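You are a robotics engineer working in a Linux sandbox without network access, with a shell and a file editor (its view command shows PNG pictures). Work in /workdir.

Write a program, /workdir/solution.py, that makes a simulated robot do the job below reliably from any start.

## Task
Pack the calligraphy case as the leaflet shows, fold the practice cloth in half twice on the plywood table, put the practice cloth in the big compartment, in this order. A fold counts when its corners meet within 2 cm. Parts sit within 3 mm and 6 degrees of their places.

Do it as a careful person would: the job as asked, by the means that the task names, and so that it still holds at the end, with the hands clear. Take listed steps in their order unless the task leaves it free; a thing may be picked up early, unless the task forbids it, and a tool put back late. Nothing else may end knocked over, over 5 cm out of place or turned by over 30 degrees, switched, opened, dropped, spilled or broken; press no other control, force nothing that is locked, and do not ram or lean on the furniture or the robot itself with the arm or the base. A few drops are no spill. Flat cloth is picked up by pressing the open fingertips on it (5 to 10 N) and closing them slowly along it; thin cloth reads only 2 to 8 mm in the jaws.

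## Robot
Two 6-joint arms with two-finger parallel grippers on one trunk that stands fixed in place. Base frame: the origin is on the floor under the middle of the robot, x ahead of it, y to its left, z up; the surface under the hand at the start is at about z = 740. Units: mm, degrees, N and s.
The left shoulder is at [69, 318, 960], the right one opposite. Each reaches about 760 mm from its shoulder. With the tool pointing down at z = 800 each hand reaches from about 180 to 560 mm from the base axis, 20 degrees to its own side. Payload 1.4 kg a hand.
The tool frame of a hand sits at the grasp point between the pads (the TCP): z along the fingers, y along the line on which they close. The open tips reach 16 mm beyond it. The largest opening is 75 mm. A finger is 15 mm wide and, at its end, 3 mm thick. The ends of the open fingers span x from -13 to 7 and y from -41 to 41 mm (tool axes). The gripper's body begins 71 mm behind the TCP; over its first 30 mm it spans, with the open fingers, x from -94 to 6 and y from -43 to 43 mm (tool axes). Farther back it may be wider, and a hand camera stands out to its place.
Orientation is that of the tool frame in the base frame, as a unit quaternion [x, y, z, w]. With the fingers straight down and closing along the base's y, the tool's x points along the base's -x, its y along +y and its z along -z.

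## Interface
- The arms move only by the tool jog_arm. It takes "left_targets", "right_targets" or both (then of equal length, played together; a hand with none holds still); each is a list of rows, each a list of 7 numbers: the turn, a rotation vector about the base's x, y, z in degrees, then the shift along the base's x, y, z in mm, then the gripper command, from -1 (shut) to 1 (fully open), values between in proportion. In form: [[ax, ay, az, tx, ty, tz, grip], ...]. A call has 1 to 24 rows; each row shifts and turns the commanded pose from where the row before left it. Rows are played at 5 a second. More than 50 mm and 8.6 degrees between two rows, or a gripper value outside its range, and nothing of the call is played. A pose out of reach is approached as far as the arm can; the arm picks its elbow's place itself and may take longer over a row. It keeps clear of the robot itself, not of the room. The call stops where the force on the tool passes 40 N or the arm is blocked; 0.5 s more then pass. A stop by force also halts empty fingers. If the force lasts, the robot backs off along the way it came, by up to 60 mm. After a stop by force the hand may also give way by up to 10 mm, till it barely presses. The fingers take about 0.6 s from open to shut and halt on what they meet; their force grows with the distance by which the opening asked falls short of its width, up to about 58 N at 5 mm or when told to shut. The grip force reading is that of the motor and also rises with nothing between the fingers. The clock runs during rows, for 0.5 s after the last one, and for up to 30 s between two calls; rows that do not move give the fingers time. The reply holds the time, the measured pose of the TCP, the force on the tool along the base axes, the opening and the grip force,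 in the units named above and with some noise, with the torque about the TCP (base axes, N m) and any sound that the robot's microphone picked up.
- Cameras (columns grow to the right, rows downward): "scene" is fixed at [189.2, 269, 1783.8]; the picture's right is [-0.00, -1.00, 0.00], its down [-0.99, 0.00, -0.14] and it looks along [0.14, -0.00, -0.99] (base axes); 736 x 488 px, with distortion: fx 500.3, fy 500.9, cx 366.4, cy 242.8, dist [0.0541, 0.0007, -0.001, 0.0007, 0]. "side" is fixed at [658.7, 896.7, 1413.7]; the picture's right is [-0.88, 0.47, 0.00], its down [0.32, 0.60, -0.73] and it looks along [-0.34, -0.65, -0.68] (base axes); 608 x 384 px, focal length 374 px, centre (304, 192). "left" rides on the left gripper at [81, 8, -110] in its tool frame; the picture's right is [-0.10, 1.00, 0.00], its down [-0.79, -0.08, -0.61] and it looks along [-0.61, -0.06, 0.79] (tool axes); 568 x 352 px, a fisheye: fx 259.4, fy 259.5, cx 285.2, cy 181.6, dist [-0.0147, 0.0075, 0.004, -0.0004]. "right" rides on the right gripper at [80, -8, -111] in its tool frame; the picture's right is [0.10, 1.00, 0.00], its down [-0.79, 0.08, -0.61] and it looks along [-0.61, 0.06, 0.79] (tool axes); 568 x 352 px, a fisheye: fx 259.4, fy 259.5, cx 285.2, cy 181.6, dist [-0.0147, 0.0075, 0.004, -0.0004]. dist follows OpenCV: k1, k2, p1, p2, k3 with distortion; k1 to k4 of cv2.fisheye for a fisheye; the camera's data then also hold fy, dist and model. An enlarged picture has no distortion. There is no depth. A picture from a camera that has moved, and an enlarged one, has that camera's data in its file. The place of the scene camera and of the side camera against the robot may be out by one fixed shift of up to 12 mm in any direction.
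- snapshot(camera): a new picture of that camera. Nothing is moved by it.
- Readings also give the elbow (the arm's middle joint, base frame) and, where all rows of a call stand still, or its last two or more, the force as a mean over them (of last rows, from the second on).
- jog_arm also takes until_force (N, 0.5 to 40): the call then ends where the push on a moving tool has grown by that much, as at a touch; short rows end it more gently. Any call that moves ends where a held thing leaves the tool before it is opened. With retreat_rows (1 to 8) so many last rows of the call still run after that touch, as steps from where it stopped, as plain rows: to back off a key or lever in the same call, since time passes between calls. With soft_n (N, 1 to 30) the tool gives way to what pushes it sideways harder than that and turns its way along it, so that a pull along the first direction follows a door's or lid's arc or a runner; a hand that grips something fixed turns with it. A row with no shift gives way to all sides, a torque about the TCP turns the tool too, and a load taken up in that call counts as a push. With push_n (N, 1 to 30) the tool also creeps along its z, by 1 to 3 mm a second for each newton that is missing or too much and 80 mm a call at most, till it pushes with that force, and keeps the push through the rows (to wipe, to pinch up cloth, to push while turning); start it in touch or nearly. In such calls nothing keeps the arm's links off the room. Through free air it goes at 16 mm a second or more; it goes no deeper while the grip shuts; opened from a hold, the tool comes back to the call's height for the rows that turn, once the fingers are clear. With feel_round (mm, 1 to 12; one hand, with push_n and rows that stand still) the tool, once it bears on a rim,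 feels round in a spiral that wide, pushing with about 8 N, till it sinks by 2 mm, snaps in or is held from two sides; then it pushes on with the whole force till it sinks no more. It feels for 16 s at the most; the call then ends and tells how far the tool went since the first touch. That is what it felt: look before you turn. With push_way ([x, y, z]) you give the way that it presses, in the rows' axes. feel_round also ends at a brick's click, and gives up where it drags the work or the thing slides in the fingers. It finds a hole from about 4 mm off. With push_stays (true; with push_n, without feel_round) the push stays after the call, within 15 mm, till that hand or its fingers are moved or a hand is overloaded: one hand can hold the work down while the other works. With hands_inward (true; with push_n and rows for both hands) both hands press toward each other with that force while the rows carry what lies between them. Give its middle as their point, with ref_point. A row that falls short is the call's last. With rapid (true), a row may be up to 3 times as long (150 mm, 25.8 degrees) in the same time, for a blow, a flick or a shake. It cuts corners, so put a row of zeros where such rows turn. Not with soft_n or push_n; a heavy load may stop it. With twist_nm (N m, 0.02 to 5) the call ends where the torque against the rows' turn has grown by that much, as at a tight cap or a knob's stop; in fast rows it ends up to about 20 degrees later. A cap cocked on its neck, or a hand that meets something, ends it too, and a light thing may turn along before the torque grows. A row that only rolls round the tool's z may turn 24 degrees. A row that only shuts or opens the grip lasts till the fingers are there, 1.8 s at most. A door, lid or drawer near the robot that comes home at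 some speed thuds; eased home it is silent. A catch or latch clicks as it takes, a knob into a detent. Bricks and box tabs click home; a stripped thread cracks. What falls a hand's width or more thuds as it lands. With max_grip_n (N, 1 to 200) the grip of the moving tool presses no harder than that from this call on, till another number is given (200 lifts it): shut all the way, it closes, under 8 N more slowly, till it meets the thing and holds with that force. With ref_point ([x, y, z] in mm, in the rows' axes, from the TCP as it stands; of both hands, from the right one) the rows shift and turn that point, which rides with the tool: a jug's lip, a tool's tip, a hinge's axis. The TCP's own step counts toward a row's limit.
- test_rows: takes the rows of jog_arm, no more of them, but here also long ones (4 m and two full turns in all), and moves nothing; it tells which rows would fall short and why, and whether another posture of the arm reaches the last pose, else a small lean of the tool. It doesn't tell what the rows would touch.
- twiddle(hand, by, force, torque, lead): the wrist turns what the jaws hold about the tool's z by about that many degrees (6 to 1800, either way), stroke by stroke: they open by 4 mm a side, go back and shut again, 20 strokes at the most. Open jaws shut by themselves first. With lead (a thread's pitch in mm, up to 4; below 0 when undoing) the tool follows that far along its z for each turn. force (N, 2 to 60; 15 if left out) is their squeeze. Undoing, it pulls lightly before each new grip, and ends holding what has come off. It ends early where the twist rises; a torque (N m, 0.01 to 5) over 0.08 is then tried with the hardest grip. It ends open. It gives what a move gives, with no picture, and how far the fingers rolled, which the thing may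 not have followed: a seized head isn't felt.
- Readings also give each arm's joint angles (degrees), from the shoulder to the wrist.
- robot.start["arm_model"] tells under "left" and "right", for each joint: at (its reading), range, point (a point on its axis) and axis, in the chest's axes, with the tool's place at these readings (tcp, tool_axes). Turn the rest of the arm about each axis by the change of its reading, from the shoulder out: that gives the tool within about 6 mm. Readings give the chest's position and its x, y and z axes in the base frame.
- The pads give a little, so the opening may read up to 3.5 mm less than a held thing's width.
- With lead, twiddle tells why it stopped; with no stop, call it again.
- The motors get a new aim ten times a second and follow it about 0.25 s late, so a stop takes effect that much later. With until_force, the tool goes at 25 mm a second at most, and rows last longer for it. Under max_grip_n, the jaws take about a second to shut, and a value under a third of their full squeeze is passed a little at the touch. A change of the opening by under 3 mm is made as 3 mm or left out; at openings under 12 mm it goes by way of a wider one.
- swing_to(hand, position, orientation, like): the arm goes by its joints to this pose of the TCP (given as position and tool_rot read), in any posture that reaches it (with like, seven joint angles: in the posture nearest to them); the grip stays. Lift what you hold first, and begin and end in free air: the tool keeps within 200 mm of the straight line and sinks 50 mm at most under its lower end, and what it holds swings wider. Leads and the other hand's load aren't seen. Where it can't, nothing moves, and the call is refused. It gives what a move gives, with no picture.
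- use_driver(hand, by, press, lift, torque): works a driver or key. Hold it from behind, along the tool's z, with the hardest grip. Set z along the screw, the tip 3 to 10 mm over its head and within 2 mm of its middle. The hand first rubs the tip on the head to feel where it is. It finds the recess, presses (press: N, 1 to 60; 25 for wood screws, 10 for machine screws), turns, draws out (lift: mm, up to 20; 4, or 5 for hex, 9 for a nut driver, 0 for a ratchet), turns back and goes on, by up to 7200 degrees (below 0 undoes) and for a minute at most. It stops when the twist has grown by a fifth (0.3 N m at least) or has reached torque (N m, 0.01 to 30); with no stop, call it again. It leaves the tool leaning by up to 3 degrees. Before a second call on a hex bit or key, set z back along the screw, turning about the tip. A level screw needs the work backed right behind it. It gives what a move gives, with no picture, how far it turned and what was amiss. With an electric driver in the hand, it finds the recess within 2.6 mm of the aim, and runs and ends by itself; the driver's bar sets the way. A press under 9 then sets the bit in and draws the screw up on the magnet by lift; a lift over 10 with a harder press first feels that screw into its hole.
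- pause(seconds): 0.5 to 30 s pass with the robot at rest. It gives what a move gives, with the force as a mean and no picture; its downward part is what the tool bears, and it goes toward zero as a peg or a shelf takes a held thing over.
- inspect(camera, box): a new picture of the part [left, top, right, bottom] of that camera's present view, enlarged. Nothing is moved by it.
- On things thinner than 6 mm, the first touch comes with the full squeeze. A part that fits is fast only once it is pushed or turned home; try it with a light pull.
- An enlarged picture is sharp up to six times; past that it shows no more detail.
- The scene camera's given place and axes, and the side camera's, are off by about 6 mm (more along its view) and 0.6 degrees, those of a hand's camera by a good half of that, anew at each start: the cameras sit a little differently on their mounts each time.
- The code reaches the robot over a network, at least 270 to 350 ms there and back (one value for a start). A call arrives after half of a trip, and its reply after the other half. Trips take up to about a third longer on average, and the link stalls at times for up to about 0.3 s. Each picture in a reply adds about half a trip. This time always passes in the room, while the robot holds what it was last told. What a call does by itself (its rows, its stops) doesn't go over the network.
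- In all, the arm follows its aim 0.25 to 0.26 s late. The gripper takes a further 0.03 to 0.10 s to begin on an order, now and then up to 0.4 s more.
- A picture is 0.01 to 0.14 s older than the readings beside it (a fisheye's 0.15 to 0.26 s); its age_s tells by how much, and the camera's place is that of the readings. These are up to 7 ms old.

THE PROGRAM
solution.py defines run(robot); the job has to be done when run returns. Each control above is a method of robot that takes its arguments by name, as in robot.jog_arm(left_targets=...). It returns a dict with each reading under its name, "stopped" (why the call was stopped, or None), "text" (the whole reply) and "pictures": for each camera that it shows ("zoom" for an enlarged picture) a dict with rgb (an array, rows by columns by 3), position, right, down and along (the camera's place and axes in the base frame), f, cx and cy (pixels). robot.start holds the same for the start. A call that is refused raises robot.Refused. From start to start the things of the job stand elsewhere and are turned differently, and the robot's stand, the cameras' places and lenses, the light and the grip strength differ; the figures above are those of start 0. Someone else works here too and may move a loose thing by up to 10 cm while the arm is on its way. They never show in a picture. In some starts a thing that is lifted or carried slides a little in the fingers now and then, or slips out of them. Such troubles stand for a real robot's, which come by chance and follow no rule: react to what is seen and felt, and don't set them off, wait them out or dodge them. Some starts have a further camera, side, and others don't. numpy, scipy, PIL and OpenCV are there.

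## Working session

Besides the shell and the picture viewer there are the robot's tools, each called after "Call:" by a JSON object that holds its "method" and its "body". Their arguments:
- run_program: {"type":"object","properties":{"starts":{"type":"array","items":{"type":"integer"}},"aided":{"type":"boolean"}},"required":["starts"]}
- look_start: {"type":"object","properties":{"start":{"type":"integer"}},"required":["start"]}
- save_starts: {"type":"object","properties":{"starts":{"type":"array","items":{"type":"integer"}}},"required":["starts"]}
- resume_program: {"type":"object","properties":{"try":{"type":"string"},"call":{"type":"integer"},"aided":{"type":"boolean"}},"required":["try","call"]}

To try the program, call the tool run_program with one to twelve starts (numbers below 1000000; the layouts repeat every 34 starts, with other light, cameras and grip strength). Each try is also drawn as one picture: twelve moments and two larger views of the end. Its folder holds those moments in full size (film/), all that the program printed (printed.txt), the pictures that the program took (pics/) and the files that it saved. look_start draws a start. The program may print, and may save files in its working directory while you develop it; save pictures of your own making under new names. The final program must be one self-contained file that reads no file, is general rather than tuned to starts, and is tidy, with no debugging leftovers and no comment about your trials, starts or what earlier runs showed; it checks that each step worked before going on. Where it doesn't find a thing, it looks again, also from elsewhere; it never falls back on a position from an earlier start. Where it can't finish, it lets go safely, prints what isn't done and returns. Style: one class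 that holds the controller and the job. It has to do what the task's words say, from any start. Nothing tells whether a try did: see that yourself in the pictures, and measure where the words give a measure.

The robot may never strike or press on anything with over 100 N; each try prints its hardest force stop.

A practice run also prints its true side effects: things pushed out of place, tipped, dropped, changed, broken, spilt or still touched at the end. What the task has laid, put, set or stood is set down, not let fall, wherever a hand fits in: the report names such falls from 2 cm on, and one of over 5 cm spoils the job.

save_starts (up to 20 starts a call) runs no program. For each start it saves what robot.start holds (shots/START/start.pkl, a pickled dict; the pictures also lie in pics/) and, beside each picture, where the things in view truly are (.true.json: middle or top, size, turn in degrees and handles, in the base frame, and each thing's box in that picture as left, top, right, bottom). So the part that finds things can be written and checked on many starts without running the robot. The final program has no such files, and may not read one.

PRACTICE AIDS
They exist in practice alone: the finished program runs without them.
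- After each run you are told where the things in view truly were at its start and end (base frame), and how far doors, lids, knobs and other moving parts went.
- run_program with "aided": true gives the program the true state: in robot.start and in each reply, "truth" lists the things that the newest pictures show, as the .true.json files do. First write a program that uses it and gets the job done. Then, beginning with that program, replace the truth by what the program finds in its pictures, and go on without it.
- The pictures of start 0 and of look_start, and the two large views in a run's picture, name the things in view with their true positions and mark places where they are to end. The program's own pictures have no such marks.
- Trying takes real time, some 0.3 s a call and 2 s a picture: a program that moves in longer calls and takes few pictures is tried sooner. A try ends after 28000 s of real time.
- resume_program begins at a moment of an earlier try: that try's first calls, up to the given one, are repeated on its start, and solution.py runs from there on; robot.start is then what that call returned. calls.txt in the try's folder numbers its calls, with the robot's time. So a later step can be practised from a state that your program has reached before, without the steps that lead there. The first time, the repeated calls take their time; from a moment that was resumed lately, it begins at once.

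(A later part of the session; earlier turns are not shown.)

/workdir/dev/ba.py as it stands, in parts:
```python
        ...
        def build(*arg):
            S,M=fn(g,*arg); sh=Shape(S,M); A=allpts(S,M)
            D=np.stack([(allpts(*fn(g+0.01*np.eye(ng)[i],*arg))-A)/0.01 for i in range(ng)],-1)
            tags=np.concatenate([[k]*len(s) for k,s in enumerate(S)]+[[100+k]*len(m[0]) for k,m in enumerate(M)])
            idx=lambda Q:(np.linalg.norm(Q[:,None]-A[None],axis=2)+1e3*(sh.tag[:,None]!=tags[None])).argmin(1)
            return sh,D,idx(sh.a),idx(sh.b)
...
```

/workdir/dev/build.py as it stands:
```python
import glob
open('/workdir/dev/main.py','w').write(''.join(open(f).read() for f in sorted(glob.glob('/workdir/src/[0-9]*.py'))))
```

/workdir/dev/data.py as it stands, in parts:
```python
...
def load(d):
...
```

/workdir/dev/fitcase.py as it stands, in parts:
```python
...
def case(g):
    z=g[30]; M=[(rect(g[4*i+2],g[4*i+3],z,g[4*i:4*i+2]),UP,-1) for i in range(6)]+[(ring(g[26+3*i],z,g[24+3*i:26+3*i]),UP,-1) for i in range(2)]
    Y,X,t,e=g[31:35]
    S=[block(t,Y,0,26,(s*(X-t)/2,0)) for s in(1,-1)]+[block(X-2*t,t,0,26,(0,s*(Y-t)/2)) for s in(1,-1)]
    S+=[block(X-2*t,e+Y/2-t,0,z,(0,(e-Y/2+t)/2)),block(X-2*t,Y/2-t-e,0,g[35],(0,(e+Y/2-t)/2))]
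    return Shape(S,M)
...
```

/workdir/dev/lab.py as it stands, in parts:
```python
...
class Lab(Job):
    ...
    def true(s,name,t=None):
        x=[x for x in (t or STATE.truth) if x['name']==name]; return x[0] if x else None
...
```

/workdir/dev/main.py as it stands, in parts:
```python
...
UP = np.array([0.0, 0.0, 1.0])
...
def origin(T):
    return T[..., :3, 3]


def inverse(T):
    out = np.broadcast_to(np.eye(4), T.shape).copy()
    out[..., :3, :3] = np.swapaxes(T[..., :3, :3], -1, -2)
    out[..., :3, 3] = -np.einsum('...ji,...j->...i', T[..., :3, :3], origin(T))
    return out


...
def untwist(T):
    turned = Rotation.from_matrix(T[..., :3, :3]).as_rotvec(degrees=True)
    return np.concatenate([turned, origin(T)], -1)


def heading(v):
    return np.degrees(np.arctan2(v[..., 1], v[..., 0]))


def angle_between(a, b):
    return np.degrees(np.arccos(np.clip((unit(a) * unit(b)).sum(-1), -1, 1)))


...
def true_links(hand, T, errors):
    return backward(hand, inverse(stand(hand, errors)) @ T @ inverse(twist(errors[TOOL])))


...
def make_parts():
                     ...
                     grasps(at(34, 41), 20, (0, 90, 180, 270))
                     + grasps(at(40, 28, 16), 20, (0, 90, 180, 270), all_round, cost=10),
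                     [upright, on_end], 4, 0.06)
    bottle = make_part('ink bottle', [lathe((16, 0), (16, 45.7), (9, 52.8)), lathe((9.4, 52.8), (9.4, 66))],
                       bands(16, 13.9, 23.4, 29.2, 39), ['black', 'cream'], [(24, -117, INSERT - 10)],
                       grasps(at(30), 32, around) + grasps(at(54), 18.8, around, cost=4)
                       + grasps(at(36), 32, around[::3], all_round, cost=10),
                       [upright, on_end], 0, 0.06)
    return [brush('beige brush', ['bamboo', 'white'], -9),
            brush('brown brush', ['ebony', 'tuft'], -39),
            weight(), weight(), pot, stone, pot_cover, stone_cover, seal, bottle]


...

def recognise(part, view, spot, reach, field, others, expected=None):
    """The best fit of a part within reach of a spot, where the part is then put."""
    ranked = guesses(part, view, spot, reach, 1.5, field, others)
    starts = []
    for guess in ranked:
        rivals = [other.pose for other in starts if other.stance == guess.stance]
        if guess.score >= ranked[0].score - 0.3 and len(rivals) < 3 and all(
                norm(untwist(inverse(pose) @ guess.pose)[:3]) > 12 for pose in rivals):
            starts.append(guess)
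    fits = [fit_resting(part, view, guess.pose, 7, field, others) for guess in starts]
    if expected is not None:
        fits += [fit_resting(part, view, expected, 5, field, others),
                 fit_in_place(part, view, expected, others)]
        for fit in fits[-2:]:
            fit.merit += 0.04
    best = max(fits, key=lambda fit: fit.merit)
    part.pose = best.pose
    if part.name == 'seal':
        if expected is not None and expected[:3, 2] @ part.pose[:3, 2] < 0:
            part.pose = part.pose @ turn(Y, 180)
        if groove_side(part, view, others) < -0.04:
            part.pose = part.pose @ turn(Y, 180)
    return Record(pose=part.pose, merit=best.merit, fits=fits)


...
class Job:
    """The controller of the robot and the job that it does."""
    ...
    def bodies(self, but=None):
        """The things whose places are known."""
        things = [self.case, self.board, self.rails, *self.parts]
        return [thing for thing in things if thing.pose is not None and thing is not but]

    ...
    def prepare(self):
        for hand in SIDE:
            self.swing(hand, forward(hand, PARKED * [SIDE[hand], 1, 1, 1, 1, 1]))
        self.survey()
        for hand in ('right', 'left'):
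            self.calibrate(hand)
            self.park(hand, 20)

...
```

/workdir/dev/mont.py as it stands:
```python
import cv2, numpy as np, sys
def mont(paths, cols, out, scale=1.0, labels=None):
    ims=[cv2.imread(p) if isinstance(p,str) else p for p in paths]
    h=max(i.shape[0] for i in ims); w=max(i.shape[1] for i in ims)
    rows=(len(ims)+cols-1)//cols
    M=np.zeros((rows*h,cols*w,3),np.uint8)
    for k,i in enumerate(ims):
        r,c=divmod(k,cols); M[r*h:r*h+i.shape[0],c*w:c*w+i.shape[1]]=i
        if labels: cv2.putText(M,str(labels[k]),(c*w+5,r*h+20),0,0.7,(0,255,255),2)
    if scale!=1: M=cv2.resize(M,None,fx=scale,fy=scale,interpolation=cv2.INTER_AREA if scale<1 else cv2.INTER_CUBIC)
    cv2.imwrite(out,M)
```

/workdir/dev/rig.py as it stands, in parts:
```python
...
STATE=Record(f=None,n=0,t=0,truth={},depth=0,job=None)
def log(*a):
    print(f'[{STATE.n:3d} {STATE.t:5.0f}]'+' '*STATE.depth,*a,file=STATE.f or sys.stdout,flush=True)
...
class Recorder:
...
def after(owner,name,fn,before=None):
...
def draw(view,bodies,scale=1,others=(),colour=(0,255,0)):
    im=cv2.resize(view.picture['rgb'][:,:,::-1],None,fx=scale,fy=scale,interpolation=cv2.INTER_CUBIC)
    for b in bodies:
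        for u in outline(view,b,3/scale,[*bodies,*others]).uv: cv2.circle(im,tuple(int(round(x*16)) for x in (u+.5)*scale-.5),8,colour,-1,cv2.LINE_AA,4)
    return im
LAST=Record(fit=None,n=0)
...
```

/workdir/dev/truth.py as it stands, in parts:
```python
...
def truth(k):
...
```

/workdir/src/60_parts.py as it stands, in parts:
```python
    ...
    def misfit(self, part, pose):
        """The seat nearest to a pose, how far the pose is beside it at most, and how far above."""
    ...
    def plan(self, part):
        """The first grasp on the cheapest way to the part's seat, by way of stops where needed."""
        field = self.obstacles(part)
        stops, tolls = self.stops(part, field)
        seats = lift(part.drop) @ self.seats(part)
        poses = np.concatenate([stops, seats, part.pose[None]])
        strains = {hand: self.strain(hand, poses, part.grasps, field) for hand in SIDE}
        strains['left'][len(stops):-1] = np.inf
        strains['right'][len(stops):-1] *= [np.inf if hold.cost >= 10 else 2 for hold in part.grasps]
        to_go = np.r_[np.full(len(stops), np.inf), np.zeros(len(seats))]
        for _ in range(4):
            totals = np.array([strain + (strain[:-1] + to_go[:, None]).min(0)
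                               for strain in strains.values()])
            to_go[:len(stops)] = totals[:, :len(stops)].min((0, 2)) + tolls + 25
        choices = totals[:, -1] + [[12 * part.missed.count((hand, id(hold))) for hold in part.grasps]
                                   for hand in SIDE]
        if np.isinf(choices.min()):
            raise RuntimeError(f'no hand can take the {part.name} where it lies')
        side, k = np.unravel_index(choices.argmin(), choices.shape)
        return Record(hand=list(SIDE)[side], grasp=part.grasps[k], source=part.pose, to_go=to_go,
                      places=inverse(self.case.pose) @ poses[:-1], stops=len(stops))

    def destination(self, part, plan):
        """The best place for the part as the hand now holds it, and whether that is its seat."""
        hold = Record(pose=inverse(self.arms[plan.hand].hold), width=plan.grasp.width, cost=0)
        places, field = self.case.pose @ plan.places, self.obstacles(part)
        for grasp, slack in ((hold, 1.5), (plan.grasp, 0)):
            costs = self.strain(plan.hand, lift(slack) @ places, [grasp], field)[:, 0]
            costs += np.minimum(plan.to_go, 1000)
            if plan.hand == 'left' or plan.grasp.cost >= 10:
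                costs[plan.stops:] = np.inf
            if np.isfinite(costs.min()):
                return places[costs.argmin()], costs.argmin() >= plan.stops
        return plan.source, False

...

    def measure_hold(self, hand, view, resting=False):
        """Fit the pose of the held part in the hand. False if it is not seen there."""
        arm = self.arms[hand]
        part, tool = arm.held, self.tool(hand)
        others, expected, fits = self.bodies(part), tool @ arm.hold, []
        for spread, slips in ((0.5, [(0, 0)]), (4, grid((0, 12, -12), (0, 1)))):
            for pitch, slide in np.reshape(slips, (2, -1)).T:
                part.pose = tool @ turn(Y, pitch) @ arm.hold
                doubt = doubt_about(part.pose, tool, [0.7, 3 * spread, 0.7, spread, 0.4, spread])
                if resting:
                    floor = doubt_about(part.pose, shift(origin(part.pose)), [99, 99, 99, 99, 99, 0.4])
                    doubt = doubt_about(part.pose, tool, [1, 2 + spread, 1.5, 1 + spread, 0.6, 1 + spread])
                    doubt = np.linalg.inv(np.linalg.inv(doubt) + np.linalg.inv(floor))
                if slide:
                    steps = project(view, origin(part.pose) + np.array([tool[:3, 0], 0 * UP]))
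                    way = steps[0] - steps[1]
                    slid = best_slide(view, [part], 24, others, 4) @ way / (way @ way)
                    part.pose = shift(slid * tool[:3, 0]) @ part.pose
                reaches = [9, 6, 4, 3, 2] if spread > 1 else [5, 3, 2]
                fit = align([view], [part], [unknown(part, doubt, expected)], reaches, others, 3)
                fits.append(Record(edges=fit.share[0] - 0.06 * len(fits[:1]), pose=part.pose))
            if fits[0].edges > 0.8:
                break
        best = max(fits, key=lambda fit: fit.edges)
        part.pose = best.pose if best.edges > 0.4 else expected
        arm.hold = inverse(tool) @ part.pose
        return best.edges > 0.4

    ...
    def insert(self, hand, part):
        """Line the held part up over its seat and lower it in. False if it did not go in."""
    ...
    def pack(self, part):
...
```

```bash
cd /workdir
cat dev/truth.py; cat dev/m.py; ls runs; ls runs/012*; python - <<'E'
import json
t=json.load(open('/workdir/shots/1/pics/000_scene.true.json')) if __import__('os').path.exists('/workdir/shots/1/pics/000_scene.true.json') else None
print(t if t is None else str(t)[:2500])
E
ls shots/1 shots/1/*
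```

```text
import json, glob, pickle, numpy as np
def truth(k):
    out=[]
    for c in ['scene','side','left','right']:
        try: t=json.load(open(f'/workdir/shots/{k}/pics/000_{c}.true.json'))['things']
        except FileNotFoundError: continue
        for x in t:
            key=(x['name'],tuple(x.get('centre',x.get('top'))))
            if key not in [(y['name'],tuple(y.get('centre',y.get('top')))) for y in out]: out.append(x)
    return out
def start(k): return pickle.load(open(f'/workdir/shots/{k}/start.pkl','rb'))
import sys,glob,os; sys.path.insert(0,'/workdir/dev')
from mont import mont
fs=[f for a in sys.argv[3:] for f in sorted(glob.glob(a))]
mont(fs,int(sys.argv[1]),'/workdir/view/a.png',float(sys.argv[2]),[os.path.basename(f)[:-4] for f in fs])
003_start1
004_start15
004_start31
005_start15
005_start31
006_start0
006_start27
007_start18
008_start0
008_start18
009_start0
010_start13
010_start16
010_start9
011_start0
011_start102
011_start34
011_start68
012_start3
calls.pkl
calls.txt
film
film.png
log.txt
pics
printed.txt
solution.py
{'time_s': 0.0, 'things': [{'name': 'beige writing brush', 'centre': [413.0, 428.0, 764.0], 'size': [12.0, 12.0, 210.0], 'yaw': -90.0, 'tilt': 90, 'foot_top_z': [757.0, 771.0], 'box': [196, 166, 220, 257]}, {'name': 'brass paperweight', 'centre': [324.0, 514.0, 755.0], 'size': [16.0, 90.0, 18.0], 'yaw': 175.0, 'tilt': 8, 'foot_top_z': [740.0, 771.0], 'box': [141, 236, 184, 253]}, {'name': 'brown writing brush', 'centre': [413.0, 388.0, 764.0], 'size': [12.0, 12.0, 210.0], 'yaw': -90.0, 'tilt': 90, 'foot_top_z': [757.0, 771.0], 'box': [215, 169, 238, 259]}, {'name': 'brass paperweight', 'centre': [436.0, 490.0, 758.0], 'size': [16.0, 90.0, 18.0], 'yaw': 83.0, 'tilt': 0, 'foot_top_z': [749.0, 767.0], 'box': [173, 177, 196, 218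]}, {'name': 'ink stone', 'centre': [263.0, 242.0, 758.0], 'size': [52.0, 85.0, 22.0], 'yaw': 175.0, 'tilt': 8, 'foot_top_z': [741.0, 775.0], 'box': [258, 272, 303, 307]}, {'name': 'black ink bottle', 'centre': [401.0, 340.0, 782.0], 'size': [32.0, 32.0, 66.0], 'yaw': 24.0, 'tilt': 0, 'foot_top_z': [749.0, 815.0], 'box': [237, 209, 256, 230]}, {'name': 'stone seal', 'centre': [563.0, 237.0, 768.0], 'size': [20.0, 20.0, 56.0], 'yaw': 34.0, 'tilt': 0, 'foot_top_z': [740.0, 796.0], 'box': [301, 149, 314, 169]}, {'name': 'seal paste pot', 'centre': [546.0, 291.0, 760.0], 'size': [46.0, 46.0, 22.0], 'yaw': -90.0, 'tilt': 0, 'foot_top_z': [749.0, 771.0], 'box': [272, 153, 293, 175]}, {'name': 'ink stone cover', 'centre': [423.0, 244.0, 755.0], 'size': [52.0, 85.0, 17.0], 'yaw': 174.0, 'tilt': 11, 'foot_top_z': [738.0, 773.0], 'box': [272, 202, 315, 236]}, {'name': 'paste pot cover', 'centre': [548.0, 367.0, 763.0], 'size': [46.0, 46.0, 29.0], 'yaw': -90.0, 'tilt': 0, 'foot_top_z': [749.0, 778.0], 'box': [239, 149, 260, 169]}, {'name': 'practice cloth', 'centre': [414.0, 69.0, 741.0], 'corners': [[240.0, 214.0, 741.0], [237.0, -60.0, 741.0], [580.0, -68.0, 741.0], [583.0, 205.0, 741.0]], 'top_z': 743.0, 'own_corners': [[240.0, 214.0, 741.0], [237.0, -60.0, 741.0], [580.0, -68.0, 741.0], [583.0, 205.0, 741.0]], 'lies_open': 1.0, 'box': [298, 158, 443, 324]}, {'name': 'plywood table', 'top': [598.0, 55.0, 740.0], 'size': [1200.0, 790.0], 'yaw': 90.0}, {'name': 'big compartment', 'top': [398.0, -195.0, 744.0], 'size': [174.0, 238.0], 'yaw': -90.0}, {'name': 'calligraphy parts board', 'centre': [413.0, 375.0, 750.0], 'size': [240.0, 330.0, 21.0], 'yaw': -90.0, 'tilt': 0, 'foot_top_z': [740.0, 761.0], 'box': [164, 141, 302, 295]}, {'name': 'calligr
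shots/1/start.pkl

shots/1:
pics
start.pkl

shots/1/pics:
000_left.json
000_left.png
000_left.true.json
000_right.json
000_right.png
000_right.true.json
000_scene.json
000_scene.png
000_scene.true.json
000_side.json
000_side.png
000_side.true.json
```

```bash
cd /workdir; cat > dev/trace_.py <<'E'
"""dev only: logging of the part handling"""
from rig import *
import rig
def tru(name):
    t=STATE.truth if isinstance(STATE.truth,list) else STATE.truth.get('things',[]) if STATE.truth else []
    key={'beige brush':'beige writing brush','brown brush':'brown writing brush','paperweight':'brass paperweight','paste pot':'seal paste pot','ink stone':'ink stone','pot cover':'paste pot cover','stone cover':'ink stone cover','seal':'stone seal','ink bottle':'black ink bottle'}.get(name)
    return [(x['centre'],x['yaw'],x['tilt']) for x in t if x['name']==key]
def pose(T): return 'None' if T is None else f'{origin(T).round(1)} yaw {heading(T[:3,0]):.1f} lean {angle_between(T[:3,2],UP):.1f}'
def save(view,bodies,tag,others=(),scale=2):
    os.makedirs('ov',exist_ok=True); cv2.imwrite(f'ov/{STATE.n:04d}_{tag}.jpg',draw(view,[b for b in bodies if b.pose is not None],scale,others),[cv2.IMWRITE_JPEG_QUALITY,88])
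def rec(r,part,view,spot,reach,field,others,expected=None):
    log('recognise',part.name,f'merit {r.merit:.2f}',[(round(f.edges,2),round(float(f.colour),2)) for f in r.fits],pose(r.pose),'moved',None if expected is None else (origin(r.pose)-origin(expected)).round(1),'true',tru(part.name))
    if expected is not None: save(view,[part],'rec',others)
after(M,'recognise',rec)
def planned(r,s,part): 
    T=part.pose@r.grasp.pose; log('PLAN',part.name,r.hand,'grasp',origin(r.grasp.pose).round(1),'cost',r.grasp.cost,'tool',origin(T).round(),'tilt',round(angle_between(T[:3,2],-UP)),'q',true_links(r.hand,T,s.arms[r.hand].errors).round())
after(Job,'plan',planned)
after(Job,'destination',lambda r,s,part,plan:log('dest',pose(inverse(s.case.pose)@r[0]),r[1]))
after(Job,'pick',lambda r,s,part,plan:log('PICK',part.name,r,'gap',s.arms[plan.hand].gap))
def pre_hold(s,hand,view,resting=False): return s.arms[hand].hold,time.process_time()
def held(r,p,s,hand,view,resting=False):
    arm=s.arms[hand]; part=arm.held; d=untwist(arm.hold@inverse(p[0])); d[3:]=origin(arm.hold)-origin(p[0])
    txt=''
    if hand=='right' and not resting:
        f=s.misfit(part,part.pose); txt=f'beside {f.beside:.2f} above {f.above:.1f} off {untwist(inverse(f.seat)@part.pose)}'
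    log('hold',hand,r,LAST.fit.count,LAST.fit.share,'change',d,txt,'cpu',round(time.process_time()-p[1],2),'true',tru(part.name),'est',pose(part.pose)); save(view,[part,s.case,s.board],'hold',s.bodies(part))
after(Job,'measure_hold',held,pre_hold)
after(Job,'insert',lambda r,s,hand,part:log('INSERT',part.name,r))
def packed(r,s,part):
    f=s.misfit(part,part.pose); log('PACKED',part.name,f'beside {f.beside:.2f} above {f.above:.2f}')
after(Job,'pack',packed)
after(Job,'set_gap',lambda r,s,hand,gap,*a,**k:log('gap',hand,gap,'->',s.arms[hand].gap))
after(Job,'survey',lambda r,s:log('SURVEY',[(p.name,None if p.pose is None else origin(p.pose).round().tolist()) for p in s.parts if not p.packed]))
def guarded(robot,fn):
    robot=Recorder(robot); job=STATE.job=Job(robot)
    try: fn(job)
    except Exception as e:
        log(traceback.format_exc()); print('FAILED',repr(e)[:200],'at call',STATE.n)
E
cat > solution.py <<'E'
import sys; sys.path.insert(0,'/workdir/dev')
from trace_ import *
def work(job):
    job.prepare()
    for part in job.parts:
        try: job.pack(part)
        except RuntimeError as e:
            log(traceback.format_exc()); print('FAILED',part.name,e,STATE.n)
            if any(a.held for a in job.arms.values()): return
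def run(robot): guarded(robot,work)
E
sed -i 's/np.inf if hold.cost >= 10 else 2 for/np.inf if hold.cost >= 10 else 4 for/' src/60_parts.py
python dev/build.py; cd dev; python -c "import trace_"
```

```text
(no output)
```

Call:
{"method": "run_program", "body": {"starts": [1], "aided": true}}

```text
start 1: the program ran to its end; ended at 1340 s after 730 calls; force stops 0; side effects: none; picture: runs/013_start1/film.png
truly, at the start (base frame, mm): beige writing brush middle [413.0, 428.0, 764.0], turned -90.0 degrees; brass paperweight middle [324.0, 514.0, 755.0], turned 175.0 degrees; brown writing brush middle [413.0, 388.0, 764.0], turned -90.0 degrees; brass paperweight middle [436.0, 490.0, 758.0], turned 83.0 degrees; ink stone middle [263.0, 242.0, 758.0], turned 175.0 degrees; black ink bottle middle [401.0, 340.0, 782.0], turned 24.0 degrees; stone seal middle [563.0, 237.0, 768.0], turned 34.0 degrees; seal paste pot middle [546.0, 291.0, 760.0], turned -90.0 degrees; ink stone cover middle [423.0, 244.0, 755.0], turned 174.0 degrees; paste pot cover middle [548.0, 367.0, 763.0], turned -90.0 degrees; practice cloth middle [414.0, 69.0, 741.0], its own corners [[240.0, 214.0, 741.0], [237.0, -60.0, 741.0], [580.0, -68.0, 741.0], [583.0, 205.0, 741.0]], 100% lying open; plywood table top [598.0, 55.0, 740.0], turned 90.0 degrees; big compartment top [398.0, -195.0, 744.0], turned -90.0 degrees; calligraphy parts board middle [413.0, 375.0, 750.0], turned -90.0 degrees; calligraphy case middle [398.0, -290.0, 753.0], turned -90.0 degrees
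truly, at the end (base frame, mm): beige writing brush middle [432.0, -308.0, 763.0], turned -89.0 degrees; brass paperweight middle [442.0, -194.0, 753.0], turned -59.0 degrees; brown writing brush middle [432.0, -337.0, 763.0], turned -89.0 degrees; brass paperweight middle [436.0, 490.0, 758.0], turned 82.0 degrees; ink stone middle [368.0, -436.0, 763.0], turned 91.0 degrees; black ink bottle middle [456.0, -416.0, 785.0], turned 85.0 degrees; stone seal middle [456.0, -463.0, 780.0], turned 1.0 degrees; seal paste pot middle [520.0, -435.0, 763.0], turned -178.0 degrees; ink stone cover middle [367.0, -437.0, 775.0], turned -89.0 degrees; paste pot cover middle [521.0, -435.0, 781.0], turned -173.0 degrees; practice cloth middle [414.0, 69.0, 741.0], its own corners [[240.0, 214.0, 741.0], [237.0, -60.0, 741.0], [580.0, -68.0, 741.0], [583.0, 205.0, 741.0]], 100% lying open; plywood table top [598.0, 55.0, 740.0], turned 90.0 degrees; big compartment top [429.0, -204.0, 744.0], turned -89.0 degrees; calligraphy case middle [430.0, -299.0, 753.0], turned -89.0 degrees; blue letter tile middle [438.0, -639.0, 780.0], turned -90.0 degrees; sign post middle [498.0, -667.0, 810.0], turned -90.0 degrees
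FAILED paperweight no hand can take the paperweight where it lies 129
FAILED paperweight the paperweight would not go into its place 329
```

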